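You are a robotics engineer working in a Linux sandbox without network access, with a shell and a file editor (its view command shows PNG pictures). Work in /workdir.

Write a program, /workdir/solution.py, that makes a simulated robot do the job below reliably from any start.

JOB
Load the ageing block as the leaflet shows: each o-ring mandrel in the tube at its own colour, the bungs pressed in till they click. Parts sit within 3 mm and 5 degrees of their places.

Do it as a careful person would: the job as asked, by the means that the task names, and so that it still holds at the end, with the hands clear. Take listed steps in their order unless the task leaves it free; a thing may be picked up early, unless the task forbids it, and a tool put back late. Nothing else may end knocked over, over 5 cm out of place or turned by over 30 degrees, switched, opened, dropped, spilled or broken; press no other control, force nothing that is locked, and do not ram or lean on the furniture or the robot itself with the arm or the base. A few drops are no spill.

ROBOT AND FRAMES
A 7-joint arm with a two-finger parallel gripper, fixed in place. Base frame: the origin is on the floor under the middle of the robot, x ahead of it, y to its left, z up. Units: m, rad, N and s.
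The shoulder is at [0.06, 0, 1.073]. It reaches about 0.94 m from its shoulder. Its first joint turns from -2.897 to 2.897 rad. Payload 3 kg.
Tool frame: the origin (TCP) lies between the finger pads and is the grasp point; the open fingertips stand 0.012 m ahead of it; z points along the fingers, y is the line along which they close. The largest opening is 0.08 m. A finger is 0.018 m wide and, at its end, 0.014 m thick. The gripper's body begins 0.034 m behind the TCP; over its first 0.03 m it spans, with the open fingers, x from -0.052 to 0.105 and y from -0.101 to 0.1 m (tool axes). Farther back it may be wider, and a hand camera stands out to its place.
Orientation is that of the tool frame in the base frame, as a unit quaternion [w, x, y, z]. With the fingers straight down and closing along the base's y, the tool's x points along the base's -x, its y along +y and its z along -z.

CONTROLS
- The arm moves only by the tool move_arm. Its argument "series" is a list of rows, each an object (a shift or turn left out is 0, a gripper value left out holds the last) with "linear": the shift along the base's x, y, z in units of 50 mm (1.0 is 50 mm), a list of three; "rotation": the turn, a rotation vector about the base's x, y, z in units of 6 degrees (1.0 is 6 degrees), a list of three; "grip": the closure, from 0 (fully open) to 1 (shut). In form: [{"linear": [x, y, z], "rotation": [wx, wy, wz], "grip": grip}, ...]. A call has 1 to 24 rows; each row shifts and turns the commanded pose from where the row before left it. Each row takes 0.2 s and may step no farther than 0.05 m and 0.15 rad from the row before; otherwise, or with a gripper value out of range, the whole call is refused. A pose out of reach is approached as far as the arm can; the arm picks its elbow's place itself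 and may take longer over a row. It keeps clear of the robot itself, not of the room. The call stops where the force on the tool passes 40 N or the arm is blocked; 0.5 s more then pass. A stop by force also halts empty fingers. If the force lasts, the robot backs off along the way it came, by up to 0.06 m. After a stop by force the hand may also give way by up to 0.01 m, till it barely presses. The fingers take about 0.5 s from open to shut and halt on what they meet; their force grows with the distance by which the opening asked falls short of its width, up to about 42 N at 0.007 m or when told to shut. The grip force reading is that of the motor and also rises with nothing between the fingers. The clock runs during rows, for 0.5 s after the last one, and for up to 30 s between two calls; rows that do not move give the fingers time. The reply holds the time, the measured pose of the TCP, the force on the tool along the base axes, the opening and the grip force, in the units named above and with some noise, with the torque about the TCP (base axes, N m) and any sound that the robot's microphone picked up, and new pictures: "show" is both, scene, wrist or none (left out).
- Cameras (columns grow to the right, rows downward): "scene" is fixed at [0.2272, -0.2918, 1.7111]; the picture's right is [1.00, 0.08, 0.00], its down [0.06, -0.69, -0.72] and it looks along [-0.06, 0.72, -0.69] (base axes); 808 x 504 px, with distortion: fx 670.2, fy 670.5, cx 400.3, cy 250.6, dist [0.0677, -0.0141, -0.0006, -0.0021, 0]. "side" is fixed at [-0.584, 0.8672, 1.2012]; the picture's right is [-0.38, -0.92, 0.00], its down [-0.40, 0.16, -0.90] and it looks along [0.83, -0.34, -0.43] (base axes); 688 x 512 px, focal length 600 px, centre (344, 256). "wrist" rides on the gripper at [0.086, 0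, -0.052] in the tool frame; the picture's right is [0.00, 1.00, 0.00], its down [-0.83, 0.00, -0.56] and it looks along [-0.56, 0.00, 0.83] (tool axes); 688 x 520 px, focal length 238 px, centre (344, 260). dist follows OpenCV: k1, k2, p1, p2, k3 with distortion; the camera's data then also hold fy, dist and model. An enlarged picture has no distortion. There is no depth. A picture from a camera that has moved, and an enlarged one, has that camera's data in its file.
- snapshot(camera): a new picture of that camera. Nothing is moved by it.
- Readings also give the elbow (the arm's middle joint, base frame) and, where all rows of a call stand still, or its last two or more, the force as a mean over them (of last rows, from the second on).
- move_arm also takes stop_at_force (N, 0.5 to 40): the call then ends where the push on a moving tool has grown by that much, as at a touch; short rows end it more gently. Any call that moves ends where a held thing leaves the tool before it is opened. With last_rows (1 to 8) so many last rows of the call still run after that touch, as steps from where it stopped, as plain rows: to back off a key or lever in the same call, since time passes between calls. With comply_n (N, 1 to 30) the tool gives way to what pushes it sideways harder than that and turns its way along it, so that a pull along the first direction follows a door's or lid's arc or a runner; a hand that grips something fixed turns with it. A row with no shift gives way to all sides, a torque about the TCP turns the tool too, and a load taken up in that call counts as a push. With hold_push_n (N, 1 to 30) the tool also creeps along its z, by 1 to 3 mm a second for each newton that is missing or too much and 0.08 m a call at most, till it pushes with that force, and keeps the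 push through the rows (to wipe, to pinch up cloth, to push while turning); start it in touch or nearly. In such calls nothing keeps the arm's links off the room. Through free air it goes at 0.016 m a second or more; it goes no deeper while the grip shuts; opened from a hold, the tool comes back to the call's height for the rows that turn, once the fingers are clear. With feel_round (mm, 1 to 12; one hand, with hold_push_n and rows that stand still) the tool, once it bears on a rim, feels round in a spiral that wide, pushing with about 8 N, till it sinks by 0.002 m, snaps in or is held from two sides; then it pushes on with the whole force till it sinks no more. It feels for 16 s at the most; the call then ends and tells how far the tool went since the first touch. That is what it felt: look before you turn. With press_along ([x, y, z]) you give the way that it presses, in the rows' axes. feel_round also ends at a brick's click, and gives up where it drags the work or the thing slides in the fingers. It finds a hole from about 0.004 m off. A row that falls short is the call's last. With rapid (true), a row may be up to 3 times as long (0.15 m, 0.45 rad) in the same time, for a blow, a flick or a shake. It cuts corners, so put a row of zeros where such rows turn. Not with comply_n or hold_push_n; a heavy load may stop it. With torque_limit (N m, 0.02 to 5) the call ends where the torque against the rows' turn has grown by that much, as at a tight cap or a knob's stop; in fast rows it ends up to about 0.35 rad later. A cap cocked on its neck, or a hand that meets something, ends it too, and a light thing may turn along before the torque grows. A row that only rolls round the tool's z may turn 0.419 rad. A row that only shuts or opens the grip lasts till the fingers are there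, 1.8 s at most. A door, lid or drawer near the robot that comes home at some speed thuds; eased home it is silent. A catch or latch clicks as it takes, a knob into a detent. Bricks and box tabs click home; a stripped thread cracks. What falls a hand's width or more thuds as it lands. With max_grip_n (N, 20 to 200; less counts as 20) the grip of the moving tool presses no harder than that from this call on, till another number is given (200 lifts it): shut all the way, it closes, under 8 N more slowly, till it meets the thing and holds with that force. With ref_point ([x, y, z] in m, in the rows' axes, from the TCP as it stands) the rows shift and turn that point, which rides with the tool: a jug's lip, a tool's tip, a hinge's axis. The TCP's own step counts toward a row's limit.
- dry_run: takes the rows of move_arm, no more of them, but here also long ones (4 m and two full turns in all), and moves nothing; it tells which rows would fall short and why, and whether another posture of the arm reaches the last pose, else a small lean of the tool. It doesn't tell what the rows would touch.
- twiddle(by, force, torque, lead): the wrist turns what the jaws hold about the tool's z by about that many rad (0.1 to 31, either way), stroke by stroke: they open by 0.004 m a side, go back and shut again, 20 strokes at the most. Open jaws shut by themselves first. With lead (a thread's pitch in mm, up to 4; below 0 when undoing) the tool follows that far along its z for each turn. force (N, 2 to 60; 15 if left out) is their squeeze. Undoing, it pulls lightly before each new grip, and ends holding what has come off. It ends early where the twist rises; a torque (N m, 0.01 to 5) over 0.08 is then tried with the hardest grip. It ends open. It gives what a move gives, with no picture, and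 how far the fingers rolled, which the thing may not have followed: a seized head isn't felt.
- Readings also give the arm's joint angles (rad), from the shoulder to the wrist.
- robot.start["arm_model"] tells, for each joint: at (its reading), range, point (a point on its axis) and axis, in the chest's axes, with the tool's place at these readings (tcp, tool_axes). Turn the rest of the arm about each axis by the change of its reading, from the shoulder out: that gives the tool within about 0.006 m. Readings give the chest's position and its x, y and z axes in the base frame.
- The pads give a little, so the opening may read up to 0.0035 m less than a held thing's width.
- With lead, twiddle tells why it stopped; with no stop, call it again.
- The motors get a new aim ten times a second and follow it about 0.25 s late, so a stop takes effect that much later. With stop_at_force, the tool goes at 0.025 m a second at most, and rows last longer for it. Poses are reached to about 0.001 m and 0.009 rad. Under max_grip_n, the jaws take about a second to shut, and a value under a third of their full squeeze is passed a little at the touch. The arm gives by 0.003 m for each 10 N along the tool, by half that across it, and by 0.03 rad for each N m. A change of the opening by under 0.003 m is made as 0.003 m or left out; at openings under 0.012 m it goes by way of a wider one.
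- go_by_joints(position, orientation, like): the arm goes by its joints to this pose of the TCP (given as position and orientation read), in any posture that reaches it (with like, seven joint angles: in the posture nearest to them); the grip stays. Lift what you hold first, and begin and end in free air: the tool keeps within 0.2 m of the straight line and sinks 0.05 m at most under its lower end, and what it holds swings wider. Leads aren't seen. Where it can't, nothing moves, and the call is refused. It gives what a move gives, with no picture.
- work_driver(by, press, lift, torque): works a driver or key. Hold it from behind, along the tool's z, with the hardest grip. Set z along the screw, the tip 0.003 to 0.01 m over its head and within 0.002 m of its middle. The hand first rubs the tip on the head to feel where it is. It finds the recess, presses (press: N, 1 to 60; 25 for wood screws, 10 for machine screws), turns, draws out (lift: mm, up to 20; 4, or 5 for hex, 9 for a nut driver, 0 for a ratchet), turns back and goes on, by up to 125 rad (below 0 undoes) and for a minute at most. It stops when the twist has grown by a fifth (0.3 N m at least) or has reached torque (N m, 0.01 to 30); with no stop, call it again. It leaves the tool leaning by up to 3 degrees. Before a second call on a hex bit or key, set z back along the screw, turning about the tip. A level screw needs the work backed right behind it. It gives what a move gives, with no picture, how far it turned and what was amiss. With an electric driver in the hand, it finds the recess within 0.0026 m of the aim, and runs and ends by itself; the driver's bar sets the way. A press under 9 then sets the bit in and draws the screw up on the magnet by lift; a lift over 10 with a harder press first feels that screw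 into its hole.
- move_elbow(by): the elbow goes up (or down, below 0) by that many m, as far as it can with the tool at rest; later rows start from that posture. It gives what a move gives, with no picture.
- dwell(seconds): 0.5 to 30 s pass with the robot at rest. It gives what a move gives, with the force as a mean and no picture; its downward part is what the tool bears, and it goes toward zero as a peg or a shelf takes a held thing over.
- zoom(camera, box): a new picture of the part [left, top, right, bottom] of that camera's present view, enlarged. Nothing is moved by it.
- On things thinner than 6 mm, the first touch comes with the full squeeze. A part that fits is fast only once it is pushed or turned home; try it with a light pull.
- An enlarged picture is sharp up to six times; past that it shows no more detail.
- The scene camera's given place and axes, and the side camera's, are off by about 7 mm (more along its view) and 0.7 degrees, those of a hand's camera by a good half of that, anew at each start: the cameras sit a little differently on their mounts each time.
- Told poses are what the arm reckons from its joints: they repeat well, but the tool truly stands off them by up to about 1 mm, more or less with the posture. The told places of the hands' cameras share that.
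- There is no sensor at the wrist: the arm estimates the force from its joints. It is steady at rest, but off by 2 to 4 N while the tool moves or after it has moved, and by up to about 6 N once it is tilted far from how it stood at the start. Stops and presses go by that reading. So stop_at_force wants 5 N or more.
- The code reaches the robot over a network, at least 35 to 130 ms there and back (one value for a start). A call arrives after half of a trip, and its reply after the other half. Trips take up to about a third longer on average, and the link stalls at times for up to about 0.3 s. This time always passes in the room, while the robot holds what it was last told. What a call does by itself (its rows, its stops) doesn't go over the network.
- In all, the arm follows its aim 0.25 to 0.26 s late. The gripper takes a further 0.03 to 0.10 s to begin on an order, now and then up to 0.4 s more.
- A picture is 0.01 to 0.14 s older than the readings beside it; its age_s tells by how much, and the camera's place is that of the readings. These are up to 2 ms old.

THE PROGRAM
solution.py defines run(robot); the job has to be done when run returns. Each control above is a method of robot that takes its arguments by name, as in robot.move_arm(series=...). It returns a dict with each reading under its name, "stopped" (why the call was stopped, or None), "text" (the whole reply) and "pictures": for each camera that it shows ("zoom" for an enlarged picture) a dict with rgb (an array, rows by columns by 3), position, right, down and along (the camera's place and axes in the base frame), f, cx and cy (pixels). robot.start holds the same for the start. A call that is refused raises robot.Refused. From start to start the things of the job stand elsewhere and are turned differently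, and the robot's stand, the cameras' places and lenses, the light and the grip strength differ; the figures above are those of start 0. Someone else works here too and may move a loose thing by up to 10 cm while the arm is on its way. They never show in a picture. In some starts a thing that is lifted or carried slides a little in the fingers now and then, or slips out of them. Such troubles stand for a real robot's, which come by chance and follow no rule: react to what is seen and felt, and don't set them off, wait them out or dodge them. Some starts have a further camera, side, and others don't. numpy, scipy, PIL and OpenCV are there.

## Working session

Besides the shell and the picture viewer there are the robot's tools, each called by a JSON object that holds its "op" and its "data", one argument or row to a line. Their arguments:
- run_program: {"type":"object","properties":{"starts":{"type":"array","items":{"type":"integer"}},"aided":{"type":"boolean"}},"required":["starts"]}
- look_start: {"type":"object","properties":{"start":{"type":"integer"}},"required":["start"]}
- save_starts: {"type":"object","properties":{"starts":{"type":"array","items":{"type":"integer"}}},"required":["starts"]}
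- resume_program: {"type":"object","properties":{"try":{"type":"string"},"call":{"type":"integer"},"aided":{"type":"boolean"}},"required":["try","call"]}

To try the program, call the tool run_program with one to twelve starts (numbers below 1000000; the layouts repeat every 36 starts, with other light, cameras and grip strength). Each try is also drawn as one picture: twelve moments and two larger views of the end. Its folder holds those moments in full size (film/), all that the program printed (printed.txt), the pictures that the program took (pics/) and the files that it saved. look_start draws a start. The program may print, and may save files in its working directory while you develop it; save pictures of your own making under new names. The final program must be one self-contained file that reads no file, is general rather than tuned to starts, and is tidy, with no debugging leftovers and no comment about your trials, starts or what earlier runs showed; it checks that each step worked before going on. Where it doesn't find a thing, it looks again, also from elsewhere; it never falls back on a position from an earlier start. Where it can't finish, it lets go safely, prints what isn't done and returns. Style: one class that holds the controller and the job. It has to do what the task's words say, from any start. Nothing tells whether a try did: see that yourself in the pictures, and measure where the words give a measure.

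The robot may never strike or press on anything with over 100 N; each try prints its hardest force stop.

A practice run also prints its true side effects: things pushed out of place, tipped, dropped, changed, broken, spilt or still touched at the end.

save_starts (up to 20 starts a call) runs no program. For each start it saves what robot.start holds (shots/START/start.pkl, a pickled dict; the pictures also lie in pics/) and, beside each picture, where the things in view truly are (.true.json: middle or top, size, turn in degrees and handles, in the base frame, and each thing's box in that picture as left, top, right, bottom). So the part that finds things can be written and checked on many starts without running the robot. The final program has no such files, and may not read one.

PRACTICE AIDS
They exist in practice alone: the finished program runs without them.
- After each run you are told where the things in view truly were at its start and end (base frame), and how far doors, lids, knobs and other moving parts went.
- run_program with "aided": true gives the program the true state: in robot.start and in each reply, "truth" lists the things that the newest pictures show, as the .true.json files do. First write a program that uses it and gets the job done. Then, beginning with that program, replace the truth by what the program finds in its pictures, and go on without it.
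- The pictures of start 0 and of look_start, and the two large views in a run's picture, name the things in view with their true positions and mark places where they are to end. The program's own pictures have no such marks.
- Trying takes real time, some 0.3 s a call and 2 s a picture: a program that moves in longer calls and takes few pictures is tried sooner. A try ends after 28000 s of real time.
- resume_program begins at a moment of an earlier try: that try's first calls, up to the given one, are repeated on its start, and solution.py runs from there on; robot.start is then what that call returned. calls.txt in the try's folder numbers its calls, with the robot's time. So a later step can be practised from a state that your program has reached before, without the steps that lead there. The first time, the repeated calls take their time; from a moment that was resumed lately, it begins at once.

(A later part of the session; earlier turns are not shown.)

```bash
cd /workdir; ls; ls src dev; wc -l src/*; cat mk.sh
```

```text
dev
final_v1.py
lay.py
mk.sh
pics
runs
shots
solution.py
src
src_old1
src_old2
src_old3
src_old4
start0
dev:
ba.py
base.py
bungs.sh
cal.pkl
ed.py
held.py
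lib.py
lint.py
mkresume.py
mont.py
press.py
prof.py
show.py
states.pkl
t1.py
t10.py
t11.py
t12.py
t13.py
t14.py
t15.py
t2.py
t20.py
t21.py
t22.py
t23.py
t3.py
t30.py
t31.py
t32.py
t33.py
t4.py
t5.py
t6.py
t7.py
t8.py
t9.py
wrap.py
x0.npy
x_bung.py
x_drop.py
x_drop2.py
x_falls.py
x_near.py

src:
10_head.py
15_parts.py
20_geom.py
30_view.py
35_hand.py
40_edges.py
45_partfit.py
50_spot.py
55_plan.py
60_ctrl.py
90_run.py
   92 src/10_head.py
   50 src/15_parts.py
   56 src/20_geom.py
   93 src/30_view.py
   60 src/35_hand.py
  218 src/40_edges.py
  209 src/45_partfit.py
  211 src/50_spot.py
  128 src/55_plan.py
  753 src/60_ctrl.py
    2 src/90_run.py
 1872 total
#!/bin/bash
cd /workdir
python3 - "$@" <<'P'
import glob, sys
final = sys.argv[1:] == ['final']
files = [f for f in sorted(glob.glob('src/*.py')) if final or '90_run' not in f] + ([] if final else ['dev/wrap.py'] + sys.argv[1:])
texts = [open(f).read().strip('\n') for f in files]
open('solution.py', 'w').write('\n\n\n'.join(texts) + '\n')
P
python3 -m pyflakes solution.py 2>/dev/null; python3 -c "import ast;ast.parse(open('solution.py').read())"; wc -l solution.py
```

```bash
cd /workdir; cat src/60_ctrl.py
```

```text
class BlockLoader:
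    """Drives the arm and does the job. A step that goes wrong raises RuntimeError and is tried anew."""

    def __init__(self, robot):
        self.robot = robot
        self.snapped = False
        self.note(robot.start)
        self.camera_axes = make_view(robot.start["pictures"]["wrist"]).axes @ self.tool[:3, :3]
        self.mount = np.zeros(6)
        self.bench, self.bench_colour = USUAL_BENCH_HEIGHT, None
        self.block = self.leaflet = None
        self.holders, self.parts, self.bench_spots = {}, [], None
        self.held = self.grip = self.lost_at = None
        self.leads, self.dead_ends, self.doubted = [], [], []
        self.clicked = set()

    # Moving

    def note(self, reply):
        """Takes over the readings of a reply."""
        w, x, y, z = reply["orientation"]
        self.tool = make_pose(reply["position"], Rotation.from_quat([x, y, z, w]).as_matrix())
        self.opening, self.joints = reply["grip_width"], reply["joint angles"]
        self.snapped |= any(sound in str(reply.get("heard")) for sound in ("snap", "click"))
        return reply

    def follow(self, poses, opening=None, from_row=0, **options):
        """Takes the tool through the poses; returns why it was stopped, if it was."""
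        rows = rows_along(self.tool, poses)
        if opening is not None:
            rows[from_row]["grip"] = 1 - opening / FULL_OPENING
        for first in range(0, len(rows), 24):
            stopped = self.note(self.robot.move_arm(series=rows[first: first + 24], **options))["stopped"]
            if self.held and ("left the tool" in str(stopped) or self.opening < 0.5 * KINDS[self.held.kind].width):
                kind, self.held, self.lost_at = self.held.kind, None, self.tool[:3, 3]
                raise RuntimeError(f"the {kind} slipped out of the fingers")
            if stopped:
                return stopped
        return None

    def glide(self, poses, opening=None, from_row=0):
        """Moves through free air and comes to rest."""
        stopped = self.follow(poses + poses[-1:] * 2, opening, from_row)
        if stopped:
            raise RuntimeError(stopped)

    def settle(self, goal):
        """Goes straight to a nearby pose, and corrects what the arm falls short by."""
        for _ in range(3):
            self.glide(line(self.tool, goal, 10 * MM))
            if np.linalg.norm((self.tool - goal)[:2, 3]) < 0.6 * MM:
                break
        if np.linalg.norm((self.tool - goal)[:3, 3]) > 6 * MM:
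            raise RuntimeError("the arm fell short")

    def rise(self, height):
        self.glide(line(self.tool, raised(self.tool, height), 12 * MM))

    def lower(self, depth, step):
        """Goes straight down till the tool touches something; returns whether it did."""
        return bool(self.follow(line(self.tool, raised(self.tool, -depth), step), stop_at_force=8))

    def lean_on(self, force):
        """Pushes straight down with a force for a moment, giving way to what pushes sideways."""
        self.follow([self.tool] * 6, hold_push_n=force, comply_n=2, press_along=[0, 0, -1])

    def push(self, forces, further=0.0):
        """Pushes with one force after the other, and then some way further, till something clicks; then eases off."""
        for force in forces:
            if not self.snapped:
                self.lean_on(force)
        if further and not self.snapped:
            self.follow(line(self.tool, raised(self.tool, -further), 1 * MM) + [raised(self.tool, -further)] * 2)
        self.lean_on(5)
        self.rise(2.5 * MM)

    def set_fingers(self, opening):
        self.follow([self.tool], opening)

    def obstacles(self, without=()):
        """Points on everything that is known to stand on the bench."""
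        groups = [np.zeros((0, 3))]
        if self.leaflet:
            groups += [box_points(self.leaflet, 15 * MM, 5 * MM), box_points(block_box(self.block), 9 * MM)]
        groups += [box_points(holder, 9 * MM, 1 * MM) for holder in self.holders.values()]
        groups += [apply(part.pose, hull_points(part.kind)) for part in self.parts
                   if not any(part is other for other in without)]
        return np.concatenate(groups)

    def travel(self, goal, opening=None):
        """Goes up, across at the least height at which the way is clear, and down to the goal."""
        obstacles, opening = self.obstacles(), None if self.held else opening

        def is_clear(tool):
            boxes = [hand_box(tool, max(self.opening, opening or 0))]
            boxes += [part_box(self.held.kind, tool @ self.grip)] if self.held else []
            return all(min(clearance(box, obstacles), height_over(box, self.bench)) > 12 * MM for box in boxes)

        for height in max(self.tool[2, 3], goal[2, 3]) + np.arange(0, 0.4, 0.015):
            start, end = (raised(pose, height - pose[2, 3]) for pose in (self.tool, goal))
            if all(map(is_clear, arc(start, end, 10 * MM))):
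                break
        rise = line(self.tool, start, 25 * MM) + [start]
        self.glide(rise + arc(start, end, ROW_SHIFT) + [end] + line(end, goal, 25 * MM), opening, len(rise))
        if abs(self.joints[2]) > 0.35 and abs(self.joints[1]) > 0.2:
            self.note(self.robot.move_elbow(by=0.1))

    def can_reach(self, poses):
        """Whether the arm can go to these poses, one after the other."""
        way = []
        for start, goal in zip([self.tool] + poses, poses):
            way += arc(start, goal, 0.15)[::-1][::6][::-1]
        return "every row is in reach" in self.robot.dry_run(series=rows_along(self.tool, way)[:24])["text"]

    # Looking

    def view_of(self, picture):
        view = hand_view(picture, self.tool, self.opening, self.mount)
        if self.held and self.held.kind != "tube":
            view.screens = [part_box(self.held.kind, self.tool @ self.grip)]
        return view

    def look(self):
        return self.view_of(self.robot.snapshot(camera="wrist")["pictures"]["wrist"])

    def zoom(self, middle, radius):
        """An enlarged picture of what lies within a radius of a point."""
        picture = self.robot.start["pictures"]["wrist"]
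        local = self.camera_axes @ (apply(np.linalg.inv(self.tool), middle) - CAMERA_MOUNT - self.mount[:3])
        size, scale = np.array(picture["rgb"].shape[1::-1]), picture["f"] / max(local[2], 0.02)
        half = min(scale * radius, size[1] / 2)
        pixel = np.clip([picture["cx"], picture["cy"]] + scale * local[:2], half, size - half)
        reply = self.robot.zoom(camera="wrist", box=[int(round(edge)) for edge in (*pixel - half, *pixel + half)])
        return self.view_of(reply["pictures"]["zoom"])

    def go_over(self, angle, radius):
        """Takes the hand high over the bench, to a bearing and distance from the shoulder."""
        position = SHOULDER * [1, 1, 0] + heading(angle) * np.clip(radius, 0.34, 0.74) + UP * (self.bench + OVERHEAD)
        self.travel(facing(position), FULL_OPENING)

    def look_from(self, angle, radius):
        self.go_over(angle, radius)
        return self.look()

    def circle(self, point):
        """Takes the camera round a point over the block, close by; yields at each stop."""
        obstacles = self.obstacles()
        for turn in np.array([0, 65, -65]) * DEG:
            goals = [facing(point + UP * height, turn, lean * DEG) for height in (0.11, 0.15, 0.2) for lean in (5, 25)]
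            goal = next((goal for goal in goals if pose_cost(goal, FULL_OPENING, obstacles, self.bench) < np.inf), None)
            if goal is not None:
                self.travel(goal, FULL_OPENING)
                yield

    def find_block(self, use_hints):
        """Looks for the block where the fixed cameras suggest it, then all round the robot."""
        top = self.bench + BLOCK_SIZE[2]
        hints = [spot_block(make_view(picture), top) for picture in self.robot.start["pictures"].values()]
        places = [polar(pose[:3, 3]) for likeness, pose in sorted(hints, key=lambda hint: -hint[0])
                  if use_hints and likeness > 0.5]
        places += [(angle * DEG, 0.55) for angle in (0, 45, 90, -45, -90)]
        for place in places:
            likeness, pose = spot_block(self.look_from(*place), top)
            if likeness > 0.6:
                self.block = pose
                return
        raise RuntimeError("the block is nowhere to be seen")

    def tour(self, swing):
        """Views of the bench from a near and a far arc."""
        angle, radius = polar(self.block[:3, 3])
        near, far = np.clip(radius - 0.2, 0.36, 0.44), radius + 0.03
        side = 1 if bearing(self.tool[:3, 3]) > angle else -1
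        return [self.look_from(angle + side * share * swing, distance)
                for distance, share in ((near, 1), (near, 0), (near, -1), (far, -0.8), (far, 0), (far, 0.8))]

    def calibrate_camera(self):
        """Measures the block from several sides, and with that how the camera sits on the hand."""
        middle, outward = self.block[:3, 3], heading(bearing(self.block[:3, 3]))
        views, poses = [], []
        for turn, lean, back, height in ((0, 0, 30, 170), (70, 0, 50, 150), (0, 25, 80, 150), (-70, 0, 50, 150),
                                         (0, -15, 30, 140)):
            goal = facing(middle - outward * back * MM + UP * height * MM, turn * DEG, lean * DEG)
            if pose_cost(goal, FULL_OPENING, self.obstacles(), self.bench) < np.inf:
                self.travel(goal)
                view = self.zoom(middle, 0.105)
                pose, support = fit_block(view, self.block, 16 * MM, loose=True)
                if support > 0.6:
                    views.append(view)
                    poses.append(pose)
        if len(views) < 3:
            raise RuntimeError("the block can't be measured")
        mount, block = calibrate(views, poses)
        supports = [edge_support(view, unhidden(view, block_edges(), block), block[None], 0.25 * MM) for view in views]
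        if np.min(supports) < 0.6:
            raise RuntimeError("the views of the block don't agree")
        self.mount, self.block, self.bench = mount, block, block[2, 3] - BLOCK_SIZE[2]

    def loaded(self, kind=None, station=None):
        return [part for part in self.parts if part.station is not None
                and kind in (None, part.kind) and station in (None, part.station)]

    def solids(self):
        return [block_box(self.block), *self.holders.values()]

    def block_bounds(self):
        """A box round the block with all that is in it."""
        box = block_box(self.block)
        box.high[2] = max([top_of(part)[2] - self.block[2, 3] for part in self.loaded()], default=0.0)
        return box

    def fit_loaded_block(self, view, pose, reach):
        """The block's pose near a given one, from what the parts in it leave to be seen."""
        move = pose @ np.linalg.inv(self.block)
        screens = [part_box(part.kind, move @ part.pose) for part in self.loaded() if part.kind != "tube"]
        view = Record(**{**vars(view), "screens": view.screens + screens})
        return fit_block(view, pose, reach, [station for station in range(4) if not self.loaded("tube", station)])

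    def measure_block(self, view):
        """Follows the block, with what is in it, if it has been moved; returns whether the view shows it."""
        pose, support = self.fit_loaded_block(view, self.block, 4 * MM)
        if support < 0.55:
            likeness, spotted = spot_block(view, self.block[2, 3])
            if likeness > 0.4:
                pose, support = self.fit_loaded_block(view, spotted, 10 * MM)
        if support < 0.55:
            return False
        for part in self.loaded():
            part.pose = pose @ np.linalg.inv(self.block) @ part.pose
        self.block = pose
        return True

    def read_bench(self, views):
        """Finds the leaflet, the holders and the standing parts in the views; notes leads to the other parts."""
        views = sorted(views, key=lambda view: np.linalg.norm(view.eye - self.block[:3, 3]))
        further = (self.look() for _ in self.circle(self.block[:3, 3] + UP * 0.06))
        if not any(map(self.measure_block, itertools.chain(views, further))):
            raise RuntimeError("the block is no longer to be seen")
        self.leaflet = spot_leaflet(views, self.bench_colour, self.block)
        screens = [self.block_bounds(), self.leaflet]
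        chart = make_chart(views, self.bench_colour, self.block[:3, 3], 0.6, self.bench, screens)
        loose, self.parts = [part for part in self.parts if part.station is None], self.loaded()
        self.find_holders(chart)
        standing = [part for sort in self.missing() for part in self.spot_upright(chart, *sort)]
        standing += [confirm_part(views, part, 3 * MM) for part in loose if tilt_of(part.pose) > 10 * DEG]
        self.adopt(part for part in standing
                   if part.score > SURE[part.kind].afar and not self.is_dead_end(middle_of(part)))
        fallen = [part for sort in self.missing() for part in spot_fallen(chart, *sort, self.is_free)]
        self.leads = sorted(standing + fallen, key=lambda part: -part.score / SURE[part.kind].close)

    def find_holders(self, chart):
        former, self.holders = self.holders, {}

        def may_stand(point):
            return self.is_in_area(point) and all(box_distance(box, point) > 25 * MM for box in self.holders.values())

        for kind in HOLDERS:
            holder = spot_holder(chart, kind, former.get(kind), may_stand) or former.get(kind)
            if holder:
                self.holders[kind] = holder

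    def search(self):
        """Looks closely at the best leads, round where a part was lost and at the block, till no part is missing."""
        leads = (middle_of(lead) for lead in self.leads if (lead.kind, lead.colour) in self.missing()
                 and self.is_free(middle_of(lead)) and not self.is_dead_end(middle_of(lead)))
        lost = [] if self.lost_at is None else [self.lost_at]
        around = [point + heading(angle * DEG) * 0.13 for point in lost for angle in (0, 90, 180, 270)]
        for place in itertools.chain(lost, itertools.islice(leads, 3), around, [self.block[:3, 3]]):
            if not self.missing():
                break
            self.dead_ends = [other for other in self.dead_ends if np.linalg.norm((other - place)[:2]) > 50 * MM]
            if not self.inspect(np.array([*place[:2], self.bench])):
                self.dead_ends.append(place)

    def is_dead_end(self, point):
        return any(np.linalg.norm((point - other)[:2]) < 25 * MM for other in self.dead_ends)

    def inspect(self, point):
        """Looks for missing parts in enlarged pictures of the bench round a point; returns whether it found one."""
        views, count, (angle, radius) = [], len(self.parts), polar(point)
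        for aside, ahead in ((0.0, 0.06), (0.16, -0.04), (0.0, -0.14), (-0.16, -0.04)):
            self.go_over(angle + aside / radius, radius + ahead)
< truncated lines 283-466 >
...f"no {kind} is to be seen")
        for goal, tight in ((station, False), (None, False), (None, True)):
            options = []
            for lean in LEANS:
                if options and min(option[0] for option in options) < 16 * (1 - np.cos(lean)):
                    break
                options += self.grasp_options(candidates, lean, goal, tight)
            options = cheapest(options)
            for _, part, tool, opening, release in options[:3] + options[3:60:4]:
                if self.can_reach([raised(tool, 0.05), tool, raised(release, 0.08), release]):
                    return part, np.linalg.inv(part.pose) @ tool, opening
        raise RuntimeError(f"no {kind} can be reached")

    def grasp_options(self, candidates, lean, station, tight):
        """Grasps with this lean that lead to the station or, without one, to the bench.

        Each has its cost, the part, the tool's pose, the fingers' opening and the pose for letting go.
        """
        options, ends = [], {}
        for part in candidates:
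            obstacles, itself = self.obstacles([part]), apply(part.pose, hull_points(part.kind))
            fitting = []
            for tool in grasps(part, lean, self.bench, tight):
                opening = width_between(tool, itself) + (TIGHT_GAP if tight else GRASP_GAP)
                if clearance(hand_box(tool, FULL_OPENING), itself) > 3 * MM:
                    fitting.append((pose_cost(tool, opening, obstacles, self.bench), tool, opening))
            for cost, tool, opening in cheapest(fitting)[: 3 if station is None else None]:
                grip = between_pads(np.linalg.inv(tool) @ part.pose)
                key = tuple(grip.round(2).flat)
                if key not in ends:
                    ends[key] = (self.parkings(part.kind, grip, obstacles) if station is None
                                 else self.placings(part.kind, station, grip))
                options += [(cost + end[0], part, tool, opening, end[1]) for end in ends[key][:1]]
        return options

    # Handling

    def pick(self, part, hold, opening):
        """Takes a part with the tool at the pose `hold` in the part's frame, coming with the fingers that far open."""
        model = KINDS[part.kind]

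        def grasp():
            return off_floor(part.pose @ hold, self.bench)

        top = apply(part.pose, hull_points(part.kind))[:, 2].max()
        above = 28 * MM - height_over(tip_box(grasp(), model.width), top)
        self.travel(raised(grasp(), above), opening)
        self.check_bench(self.look())
        if not self.measure(part, 8 * MM, 0.85 if is_lying(part.pose) or part.station is not None else 1.0):
            self.lost_at = middle_of(part)
            self.dead_ends.append(self.lost_at)
            raise RuntimeError(f"the {part.kind} isn't where it was")
        self.settle(raised(grasp(), above - 20 * MM))
        if self.lower(self.tool[2, 3] - grasp()[2, 3], 5 * MM) and self.tool[2, 3] > grasp()[2, 3] + 2 * MM:
            raise RuntimeError(f"the fingers met something on the way to the {part.kind}")
        self.settle(grasp())
        if self.measure(part, 3 * MM, 0.8) and np.linalg.norm((self.tool - grasp())[:2, 3]) > 1.2 * MM:
            self.settle(grasp())
        grip = np.linalg.inv(self.tool) @ part.pose
        self.set_fingers(0.0)
        if not 0.65 * model.width < self.opening < 2 * model.radius + 2 * MM:
            self.set_fingers(opening)
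            raise RuntimeError(f"the fingers didn't close on the {part.kind}")
        self.forget(part)
        self.held, self.grip, self.snapped, part.station = part, between_pads(grip), False, None

    def put_down(self):
        """Puts the held part back where it stood or, if it was picked up lying, down on open bench."""
        part, model = self.held, KINDS[self.held.kind]
        for _ in range(3):
            back = [(part.pose @ np.linalg.inv(self.grip), part.pose)]
            others = [option[1:] for option in self.parkings(part.kind, self.grip, self.obstacles())[:20]]
            options = back + others if tilt_of(part.pose) < 5 * DEG else others + back
            reached = (option for option in options if self.can_reach([raised(option[0], 0.05), option[0]]))
            release, rest = next(reached, back[0])
            pose = release @ self.grip
            self.travel(raised(release, 40 * MM))
            self.sight(self.tool[:3, 3])
            if np.abs(release @ self.grip - pose)[:3, 2].max() < 8 * DEG:
                break
        release = pose @ np.linalg.inv(self.grip)
        release = raised(release, max(0.0, 2 * MM - height_over(hand_box(release, model.width), self.bench)))
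        self.settle(raised(release, 25 * MM))
        self.lower(25 * MM, 2.5 * MM)
        self.held, part.pose = None, rest
        self.set_fingers(self.opening + GRASP_GAP)
        self.parts.append(part)
        self.rise(model.length + 30 * MM)

    def fetch(self, kind, station):
        """Gets a part into the fingers so that it can be set into the station."""
        for _ in range(4):
            self.pick(*self.choose_grasp(kind, station))
            if self.placings(kind, station, self.grip):
                return
            self.put_down()
        raise RuntimeError(f"the {kind} can't be held so that it goes in")

    def sight(self, point):
        """Measures how the part sits in the fingers, in a picture that also shows a point; returns that view."""
        ends = np.vstack([apply(self.tool @ self.grip, [[0, 0, 0], UP * KINDS[self.held.kind].length]), point])
        middle = (ends.min(0) + ends.max(0)) / 2
        view = self.zoom(middle, np.linalg.norm(ends - middle, axis=1).max() + 20 * MM)
        screens, view.screens = view.screens, []
        self.grip = follow_grip(view, self.held, self.grip)
        view.screens = [part_box(self.held.kind, self.tool @ self.grip) for _ in screens]
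        return view

    def find_entry(self, station):
        """The middle of the opening that the held part goes into, or None where that isn't in its place."""
        kind = self.held.kind
        entry = self.seat(kind, station) + UP * (KINDS[kind].entry - KINDS[kind].seat)
        view = self.sight(entry)
        if kind == "tube":
            pose, support = self.fit_loaded_block(view, self.block, 3 * MM)
            found, sure = apply(pose, [STATION_X[station], HOLE_Y, 0]), 0.5
        else:
            under = self.loaded("bung" if kind == "pipe" else "tube", station)[0]
            pose, support = fit_seated(view, under, self.block)
            found, sure = apply(pose, UP * KINDS[under.kind].length), SURE[under.kind].seated
        return found if support > sure and np.linalg.norm((found - entry)[:2]) < 4.5 * MM else None

    def approach(self, station):
        """Carries the held part over its station; returns the middle of the opening that it goes into."""
        kind, model = self.held.kind, KINDS[self.held.kind]
        for attempt in range(4):
            tools = [tool for _, tool in self.placings(kind, station, self.grip)]
            release = next((tool for tool in tools[3 * attempt // 2:] or tools if self.can_reach([tool])), None)
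            if release is None:
                raise RuntimeError(f"there is no room for the hand at the {STATIONS[station]} station")
            planned = (release @ self.grip)[:3, 3]
            self.travel(raised(release, self.block[2, 3] + model.entry + 28 * MM - planned[2]))
            self.measure_block(self.look())
            if np.linalg.norm((self.seat(kind, station) - planned)[:2]) < 5 * MM:
                entry = self.find_entry(station)
                if entry is not None and tilt_of(release @ self.grip) < 8 * DEG:
                    return entry
        raise RuntimeError(f"the {STATIONS[station]} station isn't where it was")

    def over_seat(self, station):
        """Where the held part's foot is, from its seat."""
        return (self.tool @ self.grip)[:3, 3] - self.seat(self.held.kind, station)

    def is_in(self, station):
        """Whether the held part's foot has passed the opening that it goes into."""
        model, offset = KINDS[self.held.kind], self.over_seat(station)
        return np.hypot(*offset[:2]) < 8 * MM and offset[2] < model.entry - model.seat - 1.8 * MM

    def insert(self, station):
        """Lowers the held part into its station, trying a little aside where it catches on the rim."""
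        kind, entry = self.held.kind, self.approach(station)
        for nudge in NUDGES:
            self.glide(line(self.tool, plumb(self.tool, self.grip, entry + UP * 7 * MM), 10 * MM))
            self.sight(entry)
            yaw = yaw_of(self.tool @ self.grip)
            self.settle(plumb(self.tool, self.grip, apply(make_pose(entry, UP * yaw), [*nudge, 5 * MM])))
            release = self.release_pose(kind, station, self.grip, yaw)[2, 3]
            self.lower(self.tool[2, 3] - release + {"mandrel": 0.0, "bung": -TWIST_HEIGHT}.get(kind, 3 * MM), 2.5 * MM)
            if kind == "bung" and not self.is_in(station):
                self.push([8])
            if self.is_in(station) if kind == "bung" else self.tool[2, 3] - release < 3 * MM:
                return
            self.rise(max(entry[2] + 7 * MM - (self.tool @ self.grip)[2, 3], 5 * MM))
        raise RuntimeError(f"the {kind} won't go in")

    def press(self, station):
        """Twists the held bung in the tube's mouth and pushes it, with a new grip each time, till it clicks."""
        start, obstacles = raised(self.tool, -self.over_seat(station)[2]), self.obstacles(self.loaded(station=station))
        opening = KINDS["bung"].width + RELEASE_GAP

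        def twisted(angle, height=0.0):
            return raised(shifted(start, (start @ self.grip)[:3, 3], turn_about(UP, angle)[None])[0], height)

        def room(side):
            fits = [pose_cost(twisted(side * angle), opening, obstacles, self.bench) < np.inf
                    for angle in np.arange(5 * DEG, TWIST + 1 * DEG, 5 * DEG)]
            angle = side * np.cumprod(fits).sum() * 5 * DEG
            while abs(angle) > 10 * DEG and not self.can_reach([twisted(angle)]):
                angle *= 0.7
            return angle

        def turn(begin, end, height):
            angles = np.linspace(begin, end, int(abs(end - begin) / ROW_TURN) + 2)
            self.glide([twisted(angle, height) for angle in angles])

        back, forth = sorted((room(-1), room(1)), key=abs)
        back = np.clip(back, forth - TWIST, forth + TWIST)
        for count, (forces, further) in enumerate(PUSHES):
            if self.snapped:
                return
            if count:
                self.set_fingers(opening)
                turn(forth, back, self.over_seat(station)[2])
                self.set_fingers(0.0)
            turn(back if count else 0.0, forth, TWIST_HEIGHT)
            self.push(forces, further)

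    def regrip(self, station):
        """Takes hold of a bung that stands in its tube."""
        part, obstacles = self.loaded("bung", station)[0], self.obstacles(self.loaded(station=station))
        opening = KINDS["bung"].width + GRASP_GAP
        options = cheapest((pose_cost(tool, opening, obstacles, self.bench), tool)
                           for lean in LEANS[:5] for tool in grasps(part, lean, self.bench))
        tool = next((tool for _, tool in options[:20] if self.can_reach([tool])), None)
        if tool is None:
            raise RuntimeError("the bung can't be reached")
        self.pick(part, np.linalg.inv(part.pose) @ tool, opening)

    def let_go(self, station):
        """Opens the fingers, draws them off and checks that the part sits in its place."""
        kind, self.held = self.held.kind, None
        if kind == "bung" and self.snapped:
            self.clicked.add(station)
        self.set_fingers(KINDS[kind].width + RELEASE_GAP)
        top = self.block[2, 3] + max(KINDS[kind].entry, KINDS[kind].seat + KINDS[kind].length)
        self.rise(top + 45 * MM - self.tool[2, 3])
        if not self.is_seated(kind, station):
            raise RuntimeError(f"the {kind} isn't seen in its place")

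    # The job

    def is_done(self, kind, station):
        return bool(self.loaded(kind, station)) and (kind != "bung" or station in self.clicked)

    def recover(self, kind, station, attempt):
        """After a setback: looks into the station and maps the bench anew, every other time with an empty hand."""
        if self.held and (self.is_in(station) or attempt % 2 == 0):
            self.free_hand(attempt, station)
        if not self.held:
            for part in self.loaded(kind, station):
                self.forget(part)
            for _ in self.circle(self.seat("bung", station)):
                self.measure_block(self.look())
                if self.is_seated(kind, station):
                    return
        self.read_bench(self.tour((24 + 6 * (attempt % 3)) * DEG))
        self.search()

    def load(self, attempt, kind, station):
        """Sets one part into a station."""
        if attempt:
            self.recover(kind, station, attempt)
        if self.is_done(kind, station):
            return
        if self.loaded(kind, station):
            self.regrip(station)
        elif not self.held:
            self.fetch(kind, station)
        if not self.is_in(station):
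            self.insert(station)
        if kind == "bung":
            self.press(station)
        self.let_go(station)
        if not self.is_done(kind, station):
            raise RuntimeError("the bung didn't click")

    def free_hand(self, attempt, station):
        if self.held and self.is_in(station):
            self.let_go(station)
        elif self.held:
            self.put_down()

    def withdraw(self, attempt):
        self.go_over(bearing(self.tool[:3, 3]), 0.45 - 0.05 * attempt)

    def persist(self, tries, step, *arguments):
        """Tries a step, which is told the attempt's number, till it works; returns whether it did."""
        for attempt in range(tries):
            try:
                step(attempt, *arguments)
                return True
            except (RuntimeError, ValueError, self.robot.Refused) as trouble:
                print(f"Setback: {trouble}.")
        return False

    def do_job(self):
        """Works through the leaflet's steps; a station whose step can't be done is left as it is from then on."""
        undone = {}
        if self.persist(4, self.get_bearings):
            for kind, station in itertools.product(KINDS, range(4)):
                if station not in undone and (self.held or not self.persist(7, self.load, kind, station)):
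                    undone[station] = kind
                    self.persist(3, self.free_hand, station)
        else:
            undone = dict.fromkeys(range(4), "tube")
        self.persist(3, self.withdraw)
        for station, kind in undone.items():
            print(f"Not done: the {STATIONS[station]} station, from its {kind} on.")
```

```bash
cd /workdir; sed -n 280,470p src/60_ctrl.py
```

```text
        views, count, (angle, radius) = [], len(self.parts), polar(point)
        for aside, ahead in ((0.0, 0.06), (0.16, -0.04), (0.0, -0.14), (-0.16, -0.04)):
            self.go_over(angle + aside / radius, radius + ahead)
            views.append(self.zoom(point + UP * 20 * MM, 0.115))
            views[-1].screens += self.solids()
        for sort in self.missing():
            self.adopt(part for part in self.spot_closely(views, point, *sort) if part.score > SURE[part.kind].found)
        return len(self.parts) > count

    def spot_closely(self, views, point, kind, colour):
        """The parts of a sort that close views suggest: upright, lying or leaning, on the bench or on top of things."""
        spot_lying = scan_lying if kind == "pipe" else spot_fallen
        chart = make_chart(views, self.bench_colour, point, 0.12, self.bench, [self.leaflet, self.block_bounds()])
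        parts = self.spot_upright(chart, kind, colour) + spot_lying(chart, kind, colour, self.is_free)
        lying = sorted((part for part in parts if is_lying(part.pose)), key=lambda part: -part.score)
        for box in self.solids():
            for part in [part for part in lying if box_distance(box, middle_of(part)) < KINDS[kind].length / 2][:4:2]:
                parts += leaning(views, part, self.bench)
            if box_distance(box, point) < 0.12:
                chart = make_chart(views, self.bench_colour, point, 0.12, apply(box.pose, box.high)[2], [self.leaflet])
                parts += spot_lying(chart, kind, colour, lambda cell: box_distance(box, cell) < 1 * MM)
                parts += [part for part in spot_standing(chart, kind, colour)
                          if box_distance(box, part.pose[:3, 3]) < 1 * MM]
        parts = sorted((part for part in parts if self.is_free(middle_of(part))), key=lambda part: -part.score)[:12]
        for part in parts:
            fit_in_space(views, part, self.floor_of(part))
        return parts

    def missing(self):
        """The sorts, each a kind and a colour, of which not all parts are known."""
        known = [(part.kind, part.colour) for part in self.parts + [self.held] * bool(self.held)]
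        sorts = [(kind, colour) for kind in KINDS for colour in (STATIONS if kind == "mandrel" else [None])]
        return [sort for sort in sorts if known.count(sort) < (1 if sort[1] else 4)]

    def spot_upright(self, chart, kind, colour):
        """The upright parts of a sort that a chart's views suggest. A pipe stands nowhere but in its holder."""
        parts = []
        if kind != "pipe":
            parts += [part for part in spot_standing(chart, kind, colour) if not self.floor_of(part)]
        if kind in self.holders:
            feet = apply(self.holders[kind].pose, holder_holes(kind, HOLDERS[kind].floor))
            parts += [confirm_part(chart.views, make_part(kind, make_pose(foot)), 4.5 * MM, self.bench + HOLDER_HEIGHT)
                      for foot in feet]
        return parts

    def is_in_area(self, point):
        """Whether a point lies on the part of the bench where the work is; nothing is known of the room beyond."""
        spots, margin = (self.block[None, :3, 3], 0.5) if self.bench_spots is None else (self.bench_spots, 0.2)
        return np.linalg.norm((spots - point)[:, :2], axis=1).min() < margin

    def is_free(self, point):
        """Whether a point is in the work area, and no known part, the block or the leaflet is there."""
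        return (self.is_in_area(point) and stretch(facing(point)) < WRIST_REACH + 0.17
                and min(box_distance(box, point) for box in (block_box(self.block), self.leaflet)) > 3 * MM
                and all(box_distance(part_box(part.kind, part.pose), point).min() > 3 * MM for part in self.parts))

    def adopt(self, candidates):
        """Adds the best of the candidates to the known parts, as long as such parts are missing."""
        for part in sorted(candidates, key=lambda part: -part.score):
            if (part.kind, part.colour) in self.missing() and self.is_free(middle_of(part)):
                self.parts.append(part)

    def forget(self, part):
        self.parts = [other for other in self.parts if other is not part]

    def floor_of(self, part):
        """The height up to which a part is hidden in its holder; zero outside one."""
        holder = self.holders.get(part.kind)
        inside = holder and tilt_of(part.pose) < 10 * DEG and box_distance(holder, axis_point(part, 5 * MM)) < 1 * MM
        return self.bench + HOLDER_HEIGHT if inside else 0.0

    def get_bearings(self, attempt):
        """Finds the block, calibrates the camera on it and maps the bench."""
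        self.find_block(use_hints=attempt < 2)
        views = self.tour((30 + 8 * attempt) * DEG)
        self.bench_colour = bench_colour(views, self.block)
        self.leaflet = spot_leaflet(views, self.bench_colour, self.block)
        self.calibrate_camera()
        for view in views:
            aim_view(view, self.mount)
        self.read_bench(views)
        self.search()
        feet = np.array([[*pose[:2, 3], self.bench] for pose in [self.block] + [part.pose for part in self.parts]])
        self.bench_spots = (feet[:, None] + feet).reshape(-1, 3) / 2

    def check_bench(self, view):
        """Raises where the view shows bare bench in the place of a known thing, once for each place."""
        bare = shade_map(view, self.bench_colour, "bench") * open_pixels(view, [self.block_bounds(), self.leaflet])
        middle = lattice(*[[-10 * MM, 10 * MM]] * 2, [HOLDER_HEIGHT])
        things = [(f"{kind} holder", apply(box.pose, middle)) for kind, box in self.holders.items()]
        things += [(part.kind, apply(part.pose, KINDS[part.kind].body[:, None] * UP)) for part in self.parts
                   if part.station is None and part.kind != "pipe"]
        for name, points in things:
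            if (np.linalg.norm(points[0] - view.eye) < 0.4 and sample(bare, project(view, points)).mean() > 0.6
                    and all(np.linalg.norm(points[0] - other) > 10 * MM for other in self.doubted)):
                self.doubted.append(points[0])
                raise RuntimeError(f"a {name} isn't where it was")

    def measure(self, part, reach, share):
        """Measures a part from close by; returns whether it has at least that share of its usual edge support."""
        view = self.zoom(middle_of(part), KINDS[part.kind].length / 2 + 20 * MM)
        if part.station is None:
            view.screens = self.solids()
            pose, support = fit_resting(view, part, reach, self.floor_of(part), 0.7 * MM)
        else:
            pose, support = fit_seated(view, part, self.block, 0.9 * MM)
        if support < share * SURE[part.kind].close:
            return False
        part.pose = pose
        return True

    def is_seated(self, kind, station):
        """Looks from where the hand is whether a part is in its place, and if so takes it as loaded.

        A bung counts as soon as it stands in the tube's mouth.
        """
        model, proud = KINDS[kind], 6 * MM * (kind == "bung" and station not in self.clicked)
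        part = make_part(kind, make_pose(self.seat(kind, station) + UP * proud), colour_for(kind, station))
        view = self.zoom(top_of(part) - UP * 20 * MM, 45 * MM)
        pose, support = fit_seated(view, part, self.block, 2 * MM + proud)
        offset = (pose - part.pose)[:3, 3]
        if support < SURE[kind].seated or np.hypot(*offset[:2]) > 6 * MM or abs(offset[2]) > 3 * MM + proud:
            return False
        part.pose = make_pose([*apply(pose, UP * model.length)[:2], (pose if proud else part.pose)[2, 3]])
        part.station = station
        self.parts.append(part)
        return True

    # Planning

    def seat(self, kind, station):
        """Where a part's foot belongs."""
        return apply(self.block, [STATION_X[station], HOLE_Y, KINDS[kind].seat])

    def release_pose(self, kind, station, grip, yaw):
        """The tool's pose when it lets go: at the seat, or as near as the fingers may come to the tube."""
        tool = make_pose(self.seat(kind, station), UP * yaw) @ np.linalg.inv(grip)
        if kind == "mandrel":
            rim = self.block[2, 3] + KINDS[kind].entry
            tool = raised(tool, 2.5 * MM - height_over(tip_box(tool, KINDS[kind].width), rim))
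        return tool

    def placings(self, kind, station, grip):
        """The tool's poses for setting a part in, with their costs, cheapest first. A bung wants room to twist."""
        obstacles = self.obstacles(self.loaded(station=station))
        tools = [self.release_pose(kind, station, grip, yaw) for yaw in np.arange(0, 360, 10) * DEG]
        costs = np.array([pose_cost(tool, KINDS[kind].width + RELEASE_GAP, obstacles, self.bench)
                          + (tool[:3, 1] @ self.block[:3, 1]) ** 4 for tool in tools])
        if kind == "bung":
            room = sum(np.cumprod([np.roll(costs, side * step) < np.inf for step in range(1, 10)], axis=0).sum(0)
                       for side in (-1, 1))
            costs += np.maximum(10 - room, 0)
        return cheapest(zip(costs, tools))

    def parkings(self, kind, grip, obstacles):
        """The tool's poses for putting a part down on open bench, best of all upright, and its poses after that."""
        model, options, spots = KINDS[kind], [], self.bench_spots
        opening, low = model.width + GRASP_GAP, obstacles[obstacles[:, 2] < self.bench + 0.1]
        room = np.array([np.linalg.norm((low - spot)[:, :2], axis=1).min() - abs(polar(spot)[1] - 0.48) / 4
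                         for spot in spots])
        for _ in range(3):
            spot = spots[room.argmax()]
            room[np.linalg.norm(spots - spot, axis=1) < 50 * MM] = -1
            for tilt, side, yaw in itertools.product((*model.rights, 90, 105), (-1, 1), np.arange(0, 360, 20) * DEG):
                pose = rest_pose(kind, spot, side * tilt * DEG, yaw)
                tool = pose @ np.linalg.inv(grip)
                fall = max(0.0, 3 * MM - height_over(hand_box(tool, model.width), self.bench))
                if fall > (4 if tilt < 90 else 15) * MM or clearance(part_box(kind, pose), obstacles) < 10 * MM:
                    continue
                cost = pose_cost(raised(tool, fall), opening, obstacles, self.bench) + tilt / 10 + fall * 200
                rest = rest_pose(kind, spot, side * model.falls[0] * DEG * (tilt >= 90), yaw)
                if tilt >= 90 and cost < np.inf:
                    cost += 5 + min(pose_cost(regrasp, opening, obstacles, self.bench)
                                    for regrasp in grasps(make_part(kind, rest), -45 * DEG, self.bench)
                                    if regrasp[:3, 2] @ rest[:3, 2] < 0)
                options.append((cost, raised(tool, fall), rest))
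        return cheapest(options)

    def choose_grasp(self, kind, station):
        """The part to take next for a station, the tool's pose in that part's frame, and the fingers' opening.

        A fallen part that can't go straight to the station is taken so that it can be put down better.
        """
        candidates = [part for part in self.parts
                      if (part.kind, part.colour, part.station) == (kind, colour_for(kind, station), None)]
        if not candidates:
            raise RuntimeError(f"no {kind} is to be seen")
        for goal, tight in ((station, False), (None, False), (None, True)):
            options = []
            for lean in LEANS:
                if options and min(option[0] for option in options) < 16 * (1 - np.cos(lean)):
```

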